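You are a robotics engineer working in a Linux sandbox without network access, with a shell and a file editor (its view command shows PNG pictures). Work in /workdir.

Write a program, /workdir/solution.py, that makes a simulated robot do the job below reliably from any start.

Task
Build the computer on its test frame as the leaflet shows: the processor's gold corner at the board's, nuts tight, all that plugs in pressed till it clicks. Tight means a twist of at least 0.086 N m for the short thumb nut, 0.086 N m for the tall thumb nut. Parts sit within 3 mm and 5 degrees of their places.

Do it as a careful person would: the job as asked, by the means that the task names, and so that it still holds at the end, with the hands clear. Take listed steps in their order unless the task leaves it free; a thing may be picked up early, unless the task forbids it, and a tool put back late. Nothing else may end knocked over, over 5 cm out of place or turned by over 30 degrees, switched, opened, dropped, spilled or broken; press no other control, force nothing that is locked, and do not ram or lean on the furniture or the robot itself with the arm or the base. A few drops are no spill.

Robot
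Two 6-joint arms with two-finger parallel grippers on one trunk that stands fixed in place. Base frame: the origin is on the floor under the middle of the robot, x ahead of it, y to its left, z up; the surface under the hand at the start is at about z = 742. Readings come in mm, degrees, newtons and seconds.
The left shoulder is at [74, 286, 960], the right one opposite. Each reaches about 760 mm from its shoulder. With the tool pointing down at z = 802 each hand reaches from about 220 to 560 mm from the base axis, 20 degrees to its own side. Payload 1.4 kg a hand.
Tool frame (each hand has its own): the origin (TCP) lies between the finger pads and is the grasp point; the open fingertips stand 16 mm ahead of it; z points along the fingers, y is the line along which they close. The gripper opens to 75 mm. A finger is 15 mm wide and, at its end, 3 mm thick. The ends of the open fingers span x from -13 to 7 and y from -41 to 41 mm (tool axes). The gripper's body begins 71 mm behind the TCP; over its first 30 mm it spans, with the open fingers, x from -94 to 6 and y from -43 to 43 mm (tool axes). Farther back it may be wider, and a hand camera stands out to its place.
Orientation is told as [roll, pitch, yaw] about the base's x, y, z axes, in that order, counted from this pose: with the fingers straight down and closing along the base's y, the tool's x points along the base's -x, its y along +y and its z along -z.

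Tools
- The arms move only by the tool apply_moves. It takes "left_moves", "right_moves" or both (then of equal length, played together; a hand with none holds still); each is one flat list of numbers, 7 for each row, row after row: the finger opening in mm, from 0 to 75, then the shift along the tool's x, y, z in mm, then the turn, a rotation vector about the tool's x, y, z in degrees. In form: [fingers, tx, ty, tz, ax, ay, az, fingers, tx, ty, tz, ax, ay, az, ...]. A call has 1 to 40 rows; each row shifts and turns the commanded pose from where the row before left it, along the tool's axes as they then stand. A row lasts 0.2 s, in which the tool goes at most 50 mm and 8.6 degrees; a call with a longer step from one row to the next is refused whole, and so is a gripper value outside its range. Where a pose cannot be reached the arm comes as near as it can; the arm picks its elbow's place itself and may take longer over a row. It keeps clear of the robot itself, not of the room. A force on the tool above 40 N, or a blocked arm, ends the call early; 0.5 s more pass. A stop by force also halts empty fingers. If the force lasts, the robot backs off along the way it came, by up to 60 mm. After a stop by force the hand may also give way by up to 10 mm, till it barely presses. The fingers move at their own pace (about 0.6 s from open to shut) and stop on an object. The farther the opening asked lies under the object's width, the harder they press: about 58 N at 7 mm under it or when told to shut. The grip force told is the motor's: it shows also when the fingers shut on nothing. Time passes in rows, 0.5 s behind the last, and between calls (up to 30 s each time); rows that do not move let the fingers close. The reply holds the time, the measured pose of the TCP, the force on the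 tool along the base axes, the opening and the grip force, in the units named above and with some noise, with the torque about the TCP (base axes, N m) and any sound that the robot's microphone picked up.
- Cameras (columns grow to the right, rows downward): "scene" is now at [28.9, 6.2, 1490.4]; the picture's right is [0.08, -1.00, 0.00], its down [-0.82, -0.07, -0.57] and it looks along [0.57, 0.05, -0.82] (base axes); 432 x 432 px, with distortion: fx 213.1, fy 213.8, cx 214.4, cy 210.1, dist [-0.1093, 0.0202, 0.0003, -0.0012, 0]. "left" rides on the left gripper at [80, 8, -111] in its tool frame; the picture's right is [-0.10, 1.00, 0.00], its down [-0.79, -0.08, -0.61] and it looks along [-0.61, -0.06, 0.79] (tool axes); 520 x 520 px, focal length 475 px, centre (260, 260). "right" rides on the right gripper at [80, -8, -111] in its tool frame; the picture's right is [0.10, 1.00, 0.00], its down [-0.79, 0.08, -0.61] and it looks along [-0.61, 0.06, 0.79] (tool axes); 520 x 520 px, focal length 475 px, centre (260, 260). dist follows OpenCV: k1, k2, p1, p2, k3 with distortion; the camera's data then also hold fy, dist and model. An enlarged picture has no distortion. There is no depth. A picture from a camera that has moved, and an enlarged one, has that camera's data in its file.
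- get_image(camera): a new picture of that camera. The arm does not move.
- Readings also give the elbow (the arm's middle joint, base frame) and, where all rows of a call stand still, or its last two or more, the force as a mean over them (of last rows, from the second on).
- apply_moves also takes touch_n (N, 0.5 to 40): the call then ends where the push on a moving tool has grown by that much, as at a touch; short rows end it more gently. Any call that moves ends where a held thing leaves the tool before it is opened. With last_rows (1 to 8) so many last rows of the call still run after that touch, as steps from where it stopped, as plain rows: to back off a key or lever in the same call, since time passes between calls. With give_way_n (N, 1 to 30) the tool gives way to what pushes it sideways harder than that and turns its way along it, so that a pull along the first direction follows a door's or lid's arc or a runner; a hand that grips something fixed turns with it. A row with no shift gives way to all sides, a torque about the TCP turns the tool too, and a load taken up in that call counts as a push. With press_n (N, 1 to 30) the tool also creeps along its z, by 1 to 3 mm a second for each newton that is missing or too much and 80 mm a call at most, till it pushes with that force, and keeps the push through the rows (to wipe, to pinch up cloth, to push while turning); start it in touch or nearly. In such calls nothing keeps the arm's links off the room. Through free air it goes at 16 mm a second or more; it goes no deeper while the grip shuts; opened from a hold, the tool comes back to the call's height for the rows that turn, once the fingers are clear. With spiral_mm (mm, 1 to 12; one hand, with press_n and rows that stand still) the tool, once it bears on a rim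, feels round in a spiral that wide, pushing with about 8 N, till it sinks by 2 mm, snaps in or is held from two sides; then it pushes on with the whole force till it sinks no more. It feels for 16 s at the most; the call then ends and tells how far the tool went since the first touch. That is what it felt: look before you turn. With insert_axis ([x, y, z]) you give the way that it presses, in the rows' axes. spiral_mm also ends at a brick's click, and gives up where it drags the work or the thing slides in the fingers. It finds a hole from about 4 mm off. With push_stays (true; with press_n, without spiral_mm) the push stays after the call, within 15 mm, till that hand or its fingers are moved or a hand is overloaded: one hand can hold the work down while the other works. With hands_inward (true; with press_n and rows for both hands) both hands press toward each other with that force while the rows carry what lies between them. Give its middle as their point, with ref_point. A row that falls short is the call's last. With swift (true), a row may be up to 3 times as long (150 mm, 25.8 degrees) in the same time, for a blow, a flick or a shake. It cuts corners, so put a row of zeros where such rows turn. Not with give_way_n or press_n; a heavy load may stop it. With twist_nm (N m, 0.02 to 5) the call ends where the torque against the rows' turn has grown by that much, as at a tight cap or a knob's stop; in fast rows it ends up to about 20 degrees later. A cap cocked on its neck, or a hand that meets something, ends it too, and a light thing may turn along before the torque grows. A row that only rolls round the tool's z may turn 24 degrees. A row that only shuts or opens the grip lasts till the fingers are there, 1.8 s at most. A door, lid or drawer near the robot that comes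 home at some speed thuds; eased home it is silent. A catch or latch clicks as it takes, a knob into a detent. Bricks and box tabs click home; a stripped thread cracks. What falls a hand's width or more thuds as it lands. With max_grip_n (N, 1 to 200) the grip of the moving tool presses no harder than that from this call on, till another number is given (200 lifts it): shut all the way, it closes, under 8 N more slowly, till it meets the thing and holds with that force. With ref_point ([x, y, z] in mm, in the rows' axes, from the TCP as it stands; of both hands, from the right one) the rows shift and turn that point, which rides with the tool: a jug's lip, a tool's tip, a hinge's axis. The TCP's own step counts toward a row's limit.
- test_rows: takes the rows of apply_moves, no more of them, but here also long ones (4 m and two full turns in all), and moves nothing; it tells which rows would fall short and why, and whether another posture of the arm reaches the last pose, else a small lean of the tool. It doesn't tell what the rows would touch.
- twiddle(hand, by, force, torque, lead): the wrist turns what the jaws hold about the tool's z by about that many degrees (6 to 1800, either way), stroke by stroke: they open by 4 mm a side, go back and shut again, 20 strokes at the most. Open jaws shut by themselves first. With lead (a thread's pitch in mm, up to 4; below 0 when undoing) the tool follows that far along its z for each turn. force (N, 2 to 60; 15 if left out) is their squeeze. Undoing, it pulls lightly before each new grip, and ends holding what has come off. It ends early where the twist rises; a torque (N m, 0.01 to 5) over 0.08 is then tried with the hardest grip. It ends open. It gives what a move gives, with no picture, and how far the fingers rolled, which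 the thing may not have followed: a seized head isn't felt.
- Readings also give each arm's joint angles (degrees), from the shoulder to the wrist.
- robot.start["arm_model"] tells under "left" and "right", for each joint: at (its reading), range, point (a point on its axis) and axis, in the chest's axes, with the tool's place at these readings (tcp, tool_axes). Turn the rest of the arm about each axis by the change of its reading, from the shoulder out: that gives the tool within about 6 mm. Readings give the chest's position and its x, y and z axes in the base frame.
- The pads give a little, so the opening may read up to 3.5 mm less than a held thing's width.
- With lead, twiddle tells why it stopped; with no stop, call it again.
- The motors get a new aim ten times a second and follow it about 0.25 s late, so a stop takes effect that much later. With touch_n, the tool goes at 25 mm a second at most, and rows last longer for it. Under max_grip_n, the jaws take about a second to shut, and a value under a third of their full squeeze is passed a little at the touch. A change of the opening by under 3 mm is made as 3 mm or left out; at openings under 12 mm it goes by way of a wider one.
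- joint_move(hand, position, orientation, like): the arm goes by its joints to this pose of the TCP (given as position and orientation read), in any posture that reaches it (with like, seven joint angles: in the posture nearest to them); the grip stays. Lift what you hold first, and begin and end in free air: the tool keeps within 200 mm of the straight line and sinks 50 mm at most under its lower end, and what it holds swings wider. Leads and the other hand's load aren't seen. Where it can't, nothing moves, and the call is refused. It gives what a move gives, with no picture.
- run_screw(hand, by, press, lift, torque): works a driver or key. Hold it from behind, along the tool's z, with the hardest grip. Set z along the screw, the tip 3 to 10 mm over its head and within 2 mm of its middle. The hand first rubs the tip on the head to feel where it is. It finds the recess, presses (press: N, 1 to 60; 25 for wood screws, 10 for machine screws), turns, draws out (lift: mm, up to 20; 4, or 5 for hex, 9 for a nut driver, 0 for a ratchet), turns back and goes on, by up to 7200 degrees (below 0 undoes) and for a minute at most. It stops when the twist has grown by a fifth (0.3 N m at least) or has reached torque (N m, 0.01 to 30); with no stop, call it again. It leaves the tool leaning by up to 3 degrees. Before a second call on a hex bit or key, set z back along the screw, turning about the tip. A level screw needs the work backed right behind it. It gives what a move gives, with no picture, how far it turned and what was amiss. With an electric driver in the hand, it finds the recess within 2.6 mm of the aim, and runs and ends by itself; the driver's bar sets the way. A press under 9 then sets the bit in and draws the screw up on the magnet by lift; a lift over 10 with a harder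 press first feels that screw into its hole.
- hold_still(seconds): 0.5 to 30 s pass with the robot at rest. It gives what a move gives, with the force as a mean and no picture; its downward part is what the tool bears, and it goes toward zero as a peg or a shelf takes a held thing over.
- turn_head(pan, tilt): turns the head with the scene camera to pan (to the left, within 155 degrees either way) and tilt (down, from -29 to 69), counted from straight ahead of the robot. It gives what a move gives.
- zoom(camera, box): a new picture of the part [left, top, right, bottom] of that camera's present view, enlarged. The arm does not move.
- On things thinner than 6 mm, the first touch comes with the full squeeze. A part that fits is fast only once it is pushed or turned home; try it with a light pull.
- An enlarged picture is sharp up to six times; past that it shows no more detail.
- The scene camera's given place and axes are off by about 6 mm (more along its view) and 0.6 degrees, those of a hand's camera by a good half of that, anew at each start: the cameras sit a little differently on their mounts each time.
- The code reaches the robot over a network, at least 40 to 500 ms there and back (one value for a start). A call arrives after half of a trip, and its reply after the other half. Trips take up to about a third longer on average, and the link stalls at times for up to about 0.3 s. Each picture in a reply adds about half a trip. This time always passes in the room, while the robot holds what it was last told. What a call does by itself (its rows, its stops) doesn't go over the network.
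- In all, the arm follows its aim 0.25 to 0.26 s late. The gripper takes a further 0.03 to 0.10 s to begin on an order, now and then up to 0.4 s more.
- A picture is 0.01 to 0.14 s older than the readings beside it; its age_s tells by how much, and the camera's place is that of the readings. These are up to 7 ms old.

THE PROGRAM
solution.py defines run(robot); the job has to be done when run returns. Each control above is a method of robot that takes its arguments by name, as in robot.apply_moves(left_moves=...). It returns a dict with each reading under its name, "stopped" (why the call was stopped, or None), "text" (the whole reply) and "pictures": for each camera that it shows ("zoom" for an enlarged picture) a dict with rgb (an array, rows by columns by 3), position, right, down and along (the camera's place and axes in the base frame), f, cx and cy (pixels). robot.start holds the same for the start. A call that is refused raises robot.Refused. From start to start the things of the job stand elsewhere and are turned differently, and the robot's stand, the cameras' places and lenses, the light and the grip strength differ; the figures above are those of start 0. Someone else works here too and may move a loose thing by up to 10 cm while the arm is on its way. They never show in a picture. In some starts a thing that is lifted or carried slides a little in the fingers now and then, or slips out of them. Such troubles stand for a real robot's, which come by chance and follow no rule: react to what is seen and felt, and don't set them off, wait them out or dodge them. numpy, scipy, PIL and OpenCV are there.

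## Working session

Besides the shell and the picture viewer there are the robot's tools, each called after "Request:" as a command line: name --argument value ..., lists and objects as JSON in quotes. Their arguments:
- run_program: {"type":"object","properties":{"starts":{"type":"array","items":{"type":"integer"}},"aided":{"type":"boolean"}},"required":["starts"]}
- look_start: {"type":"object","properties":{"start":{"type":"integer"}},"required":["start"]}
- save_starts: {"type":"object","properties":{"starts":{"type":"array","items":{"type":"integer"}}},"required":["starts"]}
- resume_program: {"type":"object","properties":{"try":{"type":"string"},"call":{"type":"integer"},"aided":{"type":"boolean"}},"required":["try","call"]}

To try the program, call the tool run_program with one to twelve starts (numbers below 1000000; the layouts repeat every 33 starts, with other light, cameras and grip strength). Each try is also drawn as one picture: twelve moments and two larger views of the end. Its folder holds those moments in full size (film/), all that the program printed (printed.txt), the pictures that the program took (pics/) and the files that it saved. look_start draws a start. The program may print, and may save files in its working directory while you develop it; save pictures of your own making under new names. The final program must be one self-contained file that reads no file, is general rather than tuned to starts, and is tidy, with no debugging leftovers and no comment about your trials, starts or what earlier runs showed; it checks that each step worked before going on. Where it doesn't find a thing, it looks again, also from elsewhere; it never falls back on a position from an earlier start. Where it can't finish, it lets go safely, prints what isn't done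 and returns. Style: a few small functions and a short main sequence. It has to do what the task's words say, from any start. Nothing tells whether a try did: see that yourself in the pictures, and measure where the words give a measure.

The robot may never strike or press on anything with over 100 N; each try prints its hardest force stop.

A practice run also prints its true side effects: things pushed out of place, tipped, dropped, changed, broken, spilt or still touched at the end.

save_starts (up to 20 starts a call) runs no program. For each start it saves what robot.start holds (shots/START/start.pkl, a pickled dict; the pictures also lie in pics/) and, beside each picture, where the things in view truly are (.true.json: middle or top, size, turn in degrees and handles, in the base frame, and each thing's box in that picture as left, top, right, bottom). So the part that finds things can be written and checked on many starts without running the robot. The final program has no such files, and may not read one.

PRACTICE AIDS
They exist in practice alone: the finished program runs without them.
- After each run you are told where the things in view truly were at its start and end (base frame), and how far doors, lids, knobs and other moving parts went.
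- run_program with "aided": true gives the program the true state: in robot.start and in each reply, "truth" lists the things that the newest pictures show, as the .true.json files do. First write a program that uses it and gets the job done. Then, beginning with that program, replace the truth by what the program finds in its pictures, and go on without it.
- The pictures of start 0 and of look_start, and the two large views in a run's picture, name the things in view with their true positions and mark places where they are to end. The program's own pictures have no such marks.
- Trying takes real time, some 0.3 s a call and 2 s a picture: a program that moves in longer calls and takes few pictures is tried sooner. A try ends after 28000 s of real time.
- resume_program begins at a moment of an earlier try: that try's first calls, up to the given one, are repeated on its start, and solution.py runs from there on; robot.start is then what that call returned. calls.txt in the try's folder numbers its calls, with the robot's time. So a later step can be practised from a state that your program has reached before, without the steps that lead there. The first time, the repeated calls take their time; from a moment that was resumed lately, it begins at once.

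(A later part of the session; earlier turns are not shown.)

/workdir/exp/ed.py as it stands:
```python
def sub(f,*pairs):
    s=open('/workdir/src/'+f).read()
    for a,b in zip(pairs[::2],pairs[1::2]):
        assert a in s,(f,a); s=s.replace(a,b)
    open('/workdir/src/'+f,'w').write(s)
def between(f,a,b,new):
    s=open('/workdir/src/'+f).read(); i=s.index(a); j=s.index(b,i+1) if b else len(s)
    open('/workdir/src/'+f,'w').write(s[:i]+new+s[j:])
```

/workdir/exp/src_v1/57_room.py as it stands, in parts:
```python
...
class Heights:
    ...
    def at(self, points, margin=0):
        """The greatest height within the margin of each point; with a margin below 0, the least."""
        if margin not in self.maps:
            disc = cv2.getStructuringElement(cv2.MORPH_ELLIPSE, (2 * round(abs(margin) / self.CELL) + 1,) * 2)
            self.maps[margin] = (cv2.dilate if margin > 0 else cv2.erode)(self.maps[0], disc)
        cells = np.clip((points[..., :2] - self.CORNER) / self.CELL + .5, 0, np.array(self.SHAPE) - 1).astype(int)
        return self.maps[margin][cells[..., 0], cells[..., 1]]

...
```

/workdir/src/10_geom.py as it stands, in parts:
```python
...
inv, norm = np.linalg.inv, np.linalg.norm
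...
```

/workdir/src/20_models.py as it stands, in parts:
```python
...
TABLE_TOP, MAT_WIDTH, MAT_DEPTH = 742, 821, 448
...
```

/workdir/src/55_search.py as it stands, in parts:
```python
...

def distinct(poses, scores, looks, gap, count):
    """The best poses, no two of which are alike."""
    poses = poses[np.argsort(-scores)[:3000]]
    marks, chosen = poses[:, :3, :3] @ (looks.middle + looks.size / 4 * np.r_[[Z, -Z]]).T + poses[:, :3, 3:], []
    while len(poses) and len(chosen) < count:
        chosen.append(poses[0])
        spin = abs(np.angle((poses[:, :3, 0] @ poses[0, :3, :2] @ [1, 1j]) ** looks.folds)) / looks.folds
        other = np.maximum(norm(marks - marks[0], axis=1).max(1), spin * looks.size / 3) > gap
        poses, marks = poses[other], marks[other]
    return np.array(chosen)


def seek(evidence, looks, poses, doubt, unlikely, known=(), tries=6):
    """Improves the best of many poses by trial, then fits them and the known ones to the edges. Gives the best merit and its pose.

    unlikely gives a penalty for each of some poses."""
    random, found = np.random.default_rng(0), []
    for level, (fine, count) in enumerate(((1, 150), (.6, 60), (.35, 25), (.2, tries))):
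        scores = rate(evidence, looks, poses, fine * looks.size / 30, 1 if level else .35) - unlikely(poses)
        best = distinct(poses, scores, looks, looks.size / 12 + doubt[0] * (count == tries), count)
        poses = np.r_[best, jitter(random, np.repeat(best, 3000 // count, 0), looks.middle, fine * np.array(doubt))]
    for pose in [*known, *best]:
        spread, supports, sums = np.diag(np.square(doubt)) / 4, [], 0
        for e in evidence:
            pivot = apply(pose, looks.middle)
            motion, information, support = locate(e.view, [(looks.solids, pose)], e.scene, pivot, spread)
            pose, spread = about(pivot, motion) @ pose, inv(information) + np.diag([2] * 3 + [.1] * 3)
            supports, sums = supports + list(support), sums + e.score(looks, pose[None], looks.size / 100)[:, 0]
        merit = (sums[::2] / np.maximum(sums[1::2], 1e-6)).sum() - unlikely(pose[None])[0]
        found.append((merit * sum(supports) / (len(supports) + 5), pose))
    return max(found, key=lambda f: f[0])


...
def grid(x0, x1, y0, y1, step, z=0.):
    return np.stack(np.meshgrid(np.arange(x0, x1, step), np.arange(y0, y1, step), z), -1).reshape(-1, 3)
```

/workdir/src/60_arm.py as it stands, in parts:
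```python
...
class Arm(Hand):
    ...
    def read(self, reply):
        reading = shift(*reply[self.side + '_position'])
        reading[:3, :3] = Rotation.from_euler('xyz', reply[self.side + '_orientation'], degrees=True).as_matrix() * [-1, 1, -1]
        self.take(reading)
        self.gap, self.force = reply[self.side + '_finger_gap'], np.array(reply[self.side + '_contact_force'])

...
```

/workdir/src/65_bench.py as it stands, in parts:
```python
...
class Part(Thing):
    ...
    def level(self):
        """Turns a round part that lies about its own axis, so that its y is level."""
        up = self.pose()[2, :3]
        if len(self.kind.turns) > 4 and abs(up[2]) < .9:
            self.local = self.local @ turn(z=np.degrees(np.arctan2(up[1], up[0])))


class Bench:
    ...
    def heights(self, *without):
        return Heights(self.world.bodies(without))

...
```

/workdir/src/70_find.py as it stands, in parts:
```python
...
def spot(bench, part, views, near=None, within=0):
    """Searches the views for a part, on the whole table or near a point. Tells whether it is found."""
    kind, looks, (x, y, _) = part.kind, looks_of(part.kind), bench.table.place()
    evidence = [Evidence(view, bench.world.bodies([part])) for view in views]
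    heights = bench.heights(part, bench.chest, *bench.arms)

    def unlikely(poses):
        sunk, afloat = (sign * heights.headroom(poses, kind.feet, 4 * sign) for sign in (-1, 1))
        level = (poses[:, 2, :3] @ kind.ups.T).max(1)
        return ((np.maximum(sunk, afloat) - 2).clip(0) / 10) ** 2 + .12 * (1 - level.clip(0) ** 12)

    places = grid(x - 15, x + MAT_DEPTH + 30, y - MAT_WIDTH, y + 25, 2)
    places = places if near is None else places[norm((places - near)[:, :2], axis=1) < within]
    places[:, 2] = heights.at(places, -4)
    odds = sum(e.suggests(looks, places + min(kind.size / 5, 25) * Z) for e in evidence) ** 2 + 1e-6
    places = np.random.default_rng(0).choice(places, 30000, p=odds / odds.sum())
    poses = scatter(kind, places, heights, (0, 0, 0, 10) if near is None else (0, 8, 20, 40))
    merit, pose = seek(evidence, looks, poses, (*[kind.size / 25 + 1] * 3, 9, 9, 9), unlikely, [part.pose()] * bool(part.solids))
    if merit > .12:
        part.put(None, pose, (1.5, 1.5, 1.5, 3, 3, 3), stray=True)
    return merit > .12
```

View /tmp/m.png

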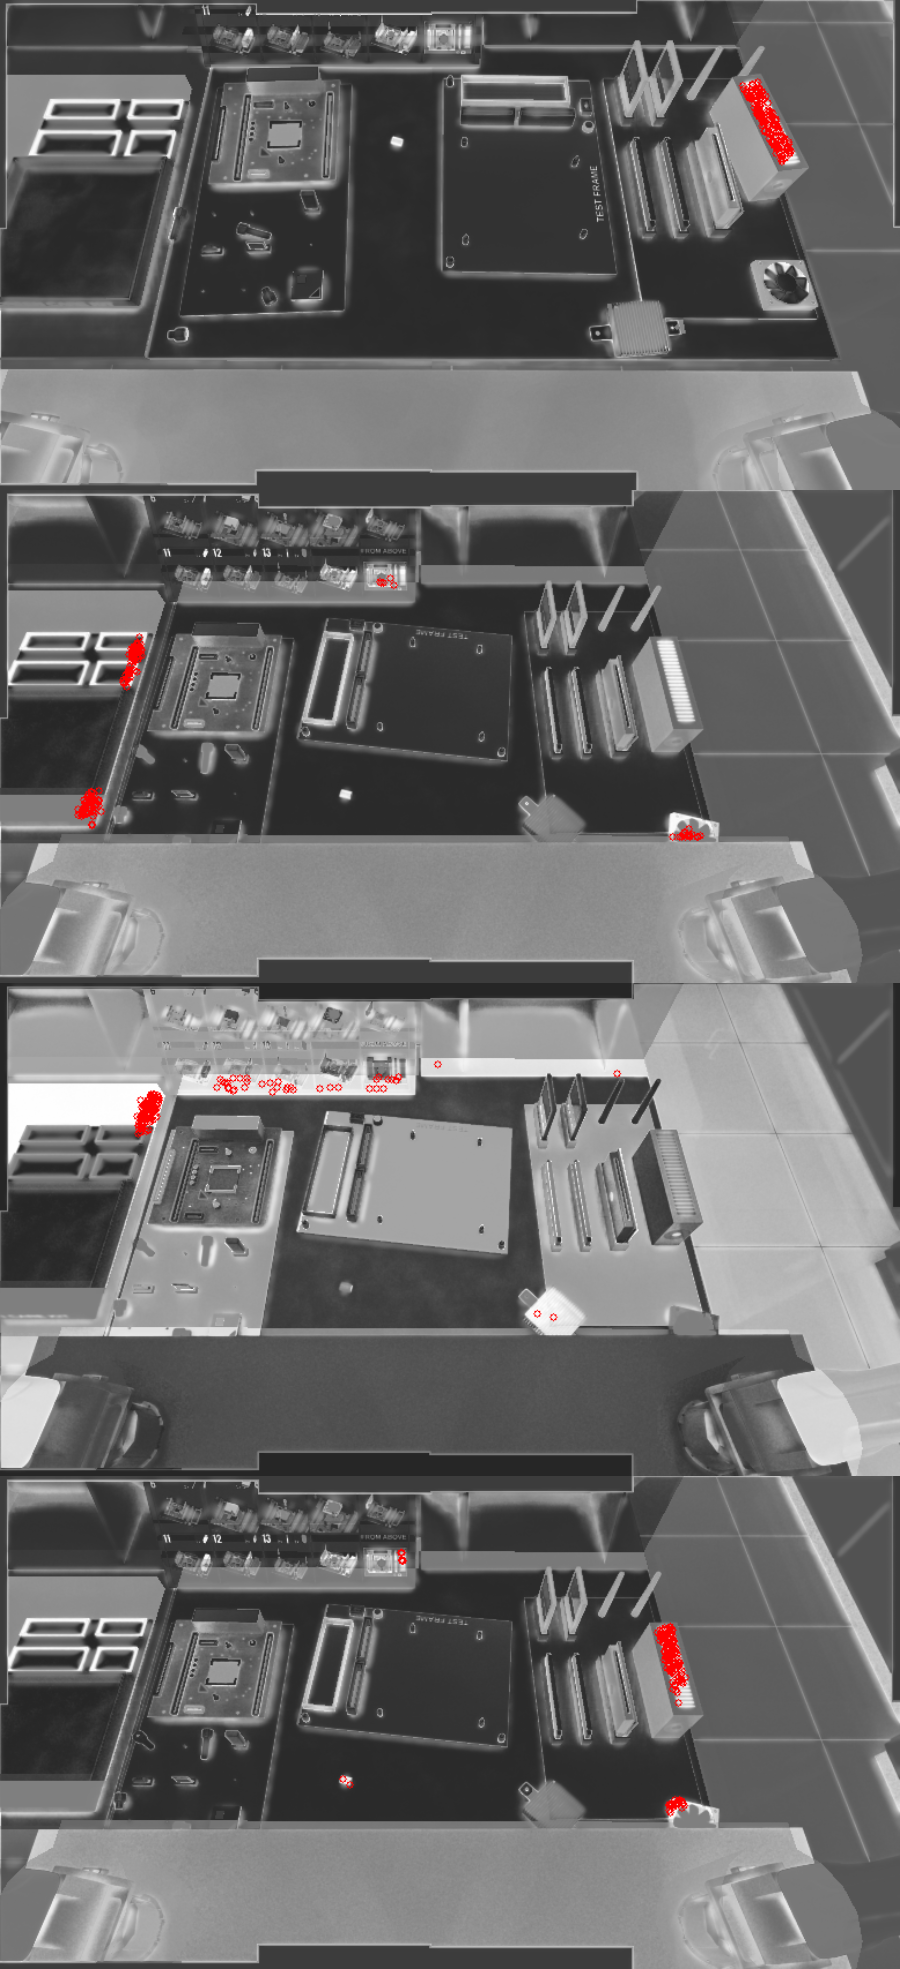

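```bash
cd /workdir; cat > /tmp/e.py <<'EOF'
exec(open('exp/ed.py').read())
between('55_search.py','def distinct','def seek','''def distinct(poses, scores, looks, gap, count):
    """The best poses, no two of which are alike, and not all in one neighbourhood."""
    poses, scores, chosen = poses[np.argsort(-scores)[:3000]], -np.sort(-scores)[:3000], []
    marks = poses[:, :3, :3] @ (looks.middle + looks.size / 4 * np.r_[[Z, -Z]]).T + poses[:, :3, 3:]
    while len(chosen) < count and scores.max() > -np.inf:
        k = scores.argmax()
        chosen.append(poses[k])
        spin = abs(np.angle((poses[:, :3, 0] @ poses[k, :3, :2] @ [1, 1j]) ** looks.folds)) / looks.folds
        away = norm(marks - marks[k], axis=1).max(1)
        scores = np.where(np.maximum(away, spin * looks.size / 3) > gap, scores - 2 / count * (away < 2 * looks.size), -np.inf)
    return np.array(chosen)


''')
sub('70_find.py','''    places = grid(x - 15, x + MAT_DEPTH + 30, y - MAT_WIDTH, y + 25, 2)
    places = places if near is None else places[norm((places - near)[:, :2], axis=1) < within]
    places[:, 2] = heights.at(places, -4)
''','''    places = grid(x - 10, x + MAT_DEPTH + 5, y - MAT_WIDTH, y + 18, 2) if near is None else near + grid(-within, within, -within, within, 2)
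    places[:, 2] = heights.at(places, -4)
    places = places[places[:, 2] < TABLE_TOP + 30] if near is None else places
''','''        return ((np.maximum(sunk, afloat) - 2).clip(0) / 10) ** 2 + .12 * (1 - level.clip(0) ** 12)
''','''        beyond = (abs((poses @ np.r_[kind.middle, 1])[:, :2] - (x + MAT_DEPTH / 2, y - MAT_WIDTH / 2)) - (MAT_DEPTH / 2, MAT_WIDTH / 2)).max(1)
        return ((np.maximum(sunk, afloat) - 2).clip(0) / 10) ** 2 + .12 * (1 - level.clip(0) ** 12) + (beyond - 14).clip(0) / 40
''')
EOF
python /tmp/e.py; export OMP_NUM_THREADS=1 OPENBLAS_NUM_THREADS=1; (python exp/t_survey.py 0 1 2 3 4 5 > /tmp/a.txt 2>&1 &  python exp/t_survey.py 6 7 8 9 10 11 > /tmp/b.txt 2>&1; wait); cat /tmp/a.txt /tmp/b.txt | cut -d'|' -f4-
```

```text
 powe 1.07 d0 t0 | cool 0.63 d2 t1 | finn 0.47 d1 t1 | tall 0.56 d1 t85 | tall 0.40 d4 t92 | shor 0.66 d5 t178 | shor 0.47 d10 t91 | beep 0.49 d4 t97 14s
 powe 1.13 d1 t0 | cool 0.41 d7 t1 | finn 0.26 d2 t4 | tall 0.57 d1 t80 | tall 0.36 d3 t76 | shor 0.45 d3 t89 | shor 0.29 d1 t93 | beep 0.73 d3 t87 13s
 powe 1.12 d1 t1 | cool 0.29 d8 t1 | finn 0.32 d9 t0 | tall 0.52 d2 t85 | tall 0.66 d1 t0 | shor 0.40 d1 t90 | shor 0.15 d302 t167 | beep 0.26 d464 t87 13s
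 powe 1.15 d0 t0 | cool 0.52 d1 t1 | finn 0.30 d1 t0 | tall 0.62 d2 t86 | tall 0.58 d1 t83 | shor 0.55 d2 t89 | shor 0.52 d1 t91 | beep 0.80 d1 t87 14s
 powe 1.11 d1 t0 | cool 0.47 d1 t1 | finn 0.36 d2 t1 | tall 0.72 d4 t0 | tall 0.46 d5 t85 | shor 0.49 d0 t91 | shor 0.42 d3 t91 | beep 0.80 d1 t88 14s
 powe 1.09 d2 t0 | cool 0.44 d3 t1 | finn 0.34 d2 t0 | tall 0.71 d0 t85 | tall 0.38 d12 t85 | shor 0.52 d2 t89 | shor 0.55 d1 t91 | beep 0.68 d5 t91 13s
 powe 1.00 d1 t0 | cool 0.51 d1 t0 | finn 0.41 d2 t7 | tall 0.56 d1 t85 | tall 0.36 d3 t84 | shor 0.69 d1 t90 | shor 0.59 d2 t91 | beep 0.87 d1 t87 14s
 powe 1.12 d1 t0 | cool 0.40 d6 t1 | finn 0.30 d0 t0 | tall 0.53 d1 t85 | tall 0.41 d5 t76 | shor 0.50 d3 t93 | shor 0.47 d3 t88 | beep 0.64 d1 t93 13s
 powe 1.16 d1 t0 | cool 0.46 d7 t6 | finn 0.28 d2 t3 | tall 0.68 d1 t85 | tall 0.65 d4 t85 | shor 0.63 d2 t91 | shor 0.52 d3 t92 | beep 0.70 d1 t86 15s
 powe 1.14 d3 t0 | cool 0.54 d3 t1 | finn 0.31 d20 t12 | tall 0.52 d3 t85 | tall 0.26 d2 t94 | shor 0.44 d3 t92 | shor 0.30 d5 t89 | beep 0.78 d2 t161 13s
 powe 1.00 d1 t0 | cool 0.40 d3 t1 | finn 0.42 d3 t1 | tall 0.61 d1 t82 | tall 0.42 d6 t97 | shor 0.20 d5 t77 | shor 0.28 d3 t91 | beep 0.63 d4 t89 12s
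 powe 1.11 d1 t0 | cool 0.47 d5 t1 | finn 0.36 d2 t1 | tall 0.50 d1 t82 | tall 0.38 d5 t86 | shor 0.54 d4 t90 | shor 0.49 d1 t91 | beep 0.78 d1 t90 13s
```

```bash
cd /workdir; for r in 0 4 7 9; do awk '$3=="~" && $5=="frame" {n++; if ($6=="0.0") {z++; if (p) c++; p=1} else if ($6!="None") p=0} END {print n, z, c}' runs/021_start$r/trace.txt; done; grep -h "left the tool" runs/021_start*/trace.txt | grep -v TROUBLE | cut -c1-110
```

```text
361 23 11
287 20 
125 2 
371 12 1
399 t990    . apply l n6 p[348.5  27.  801.6] F[-0.9 -0.3 -0.4] g0.0 left joints allow a turn about the tool's
1153 t2195    . apply l n10 p[473.4  63.6 825.5] F[ 0.6 -0.5  0.1] g0.0 left joints allow a turn about the too
451 t1047    . apply l n4 p[352.9 230.  794.7] F[ 0.4  0.1 -0.4] g0.0 left joints allow a turn about the tool'
820 t1831    . apply r n4 p[ 346.7 -311.9  825.6] F[-0.2  0.1  0.3] g0.0 right joints allow a turn about the t
1791 t3781    . apply r n4 p[ 652.  -192.   879.4] F[3.7 0.8 1.5] g0.0 right joints allow a turn about the too
2016 t4306    . apply r n23 p[639.4 -66.9 893.4] F[1.2 0.1 0. ] g0.0 right joints allow a turn about the tool'
```

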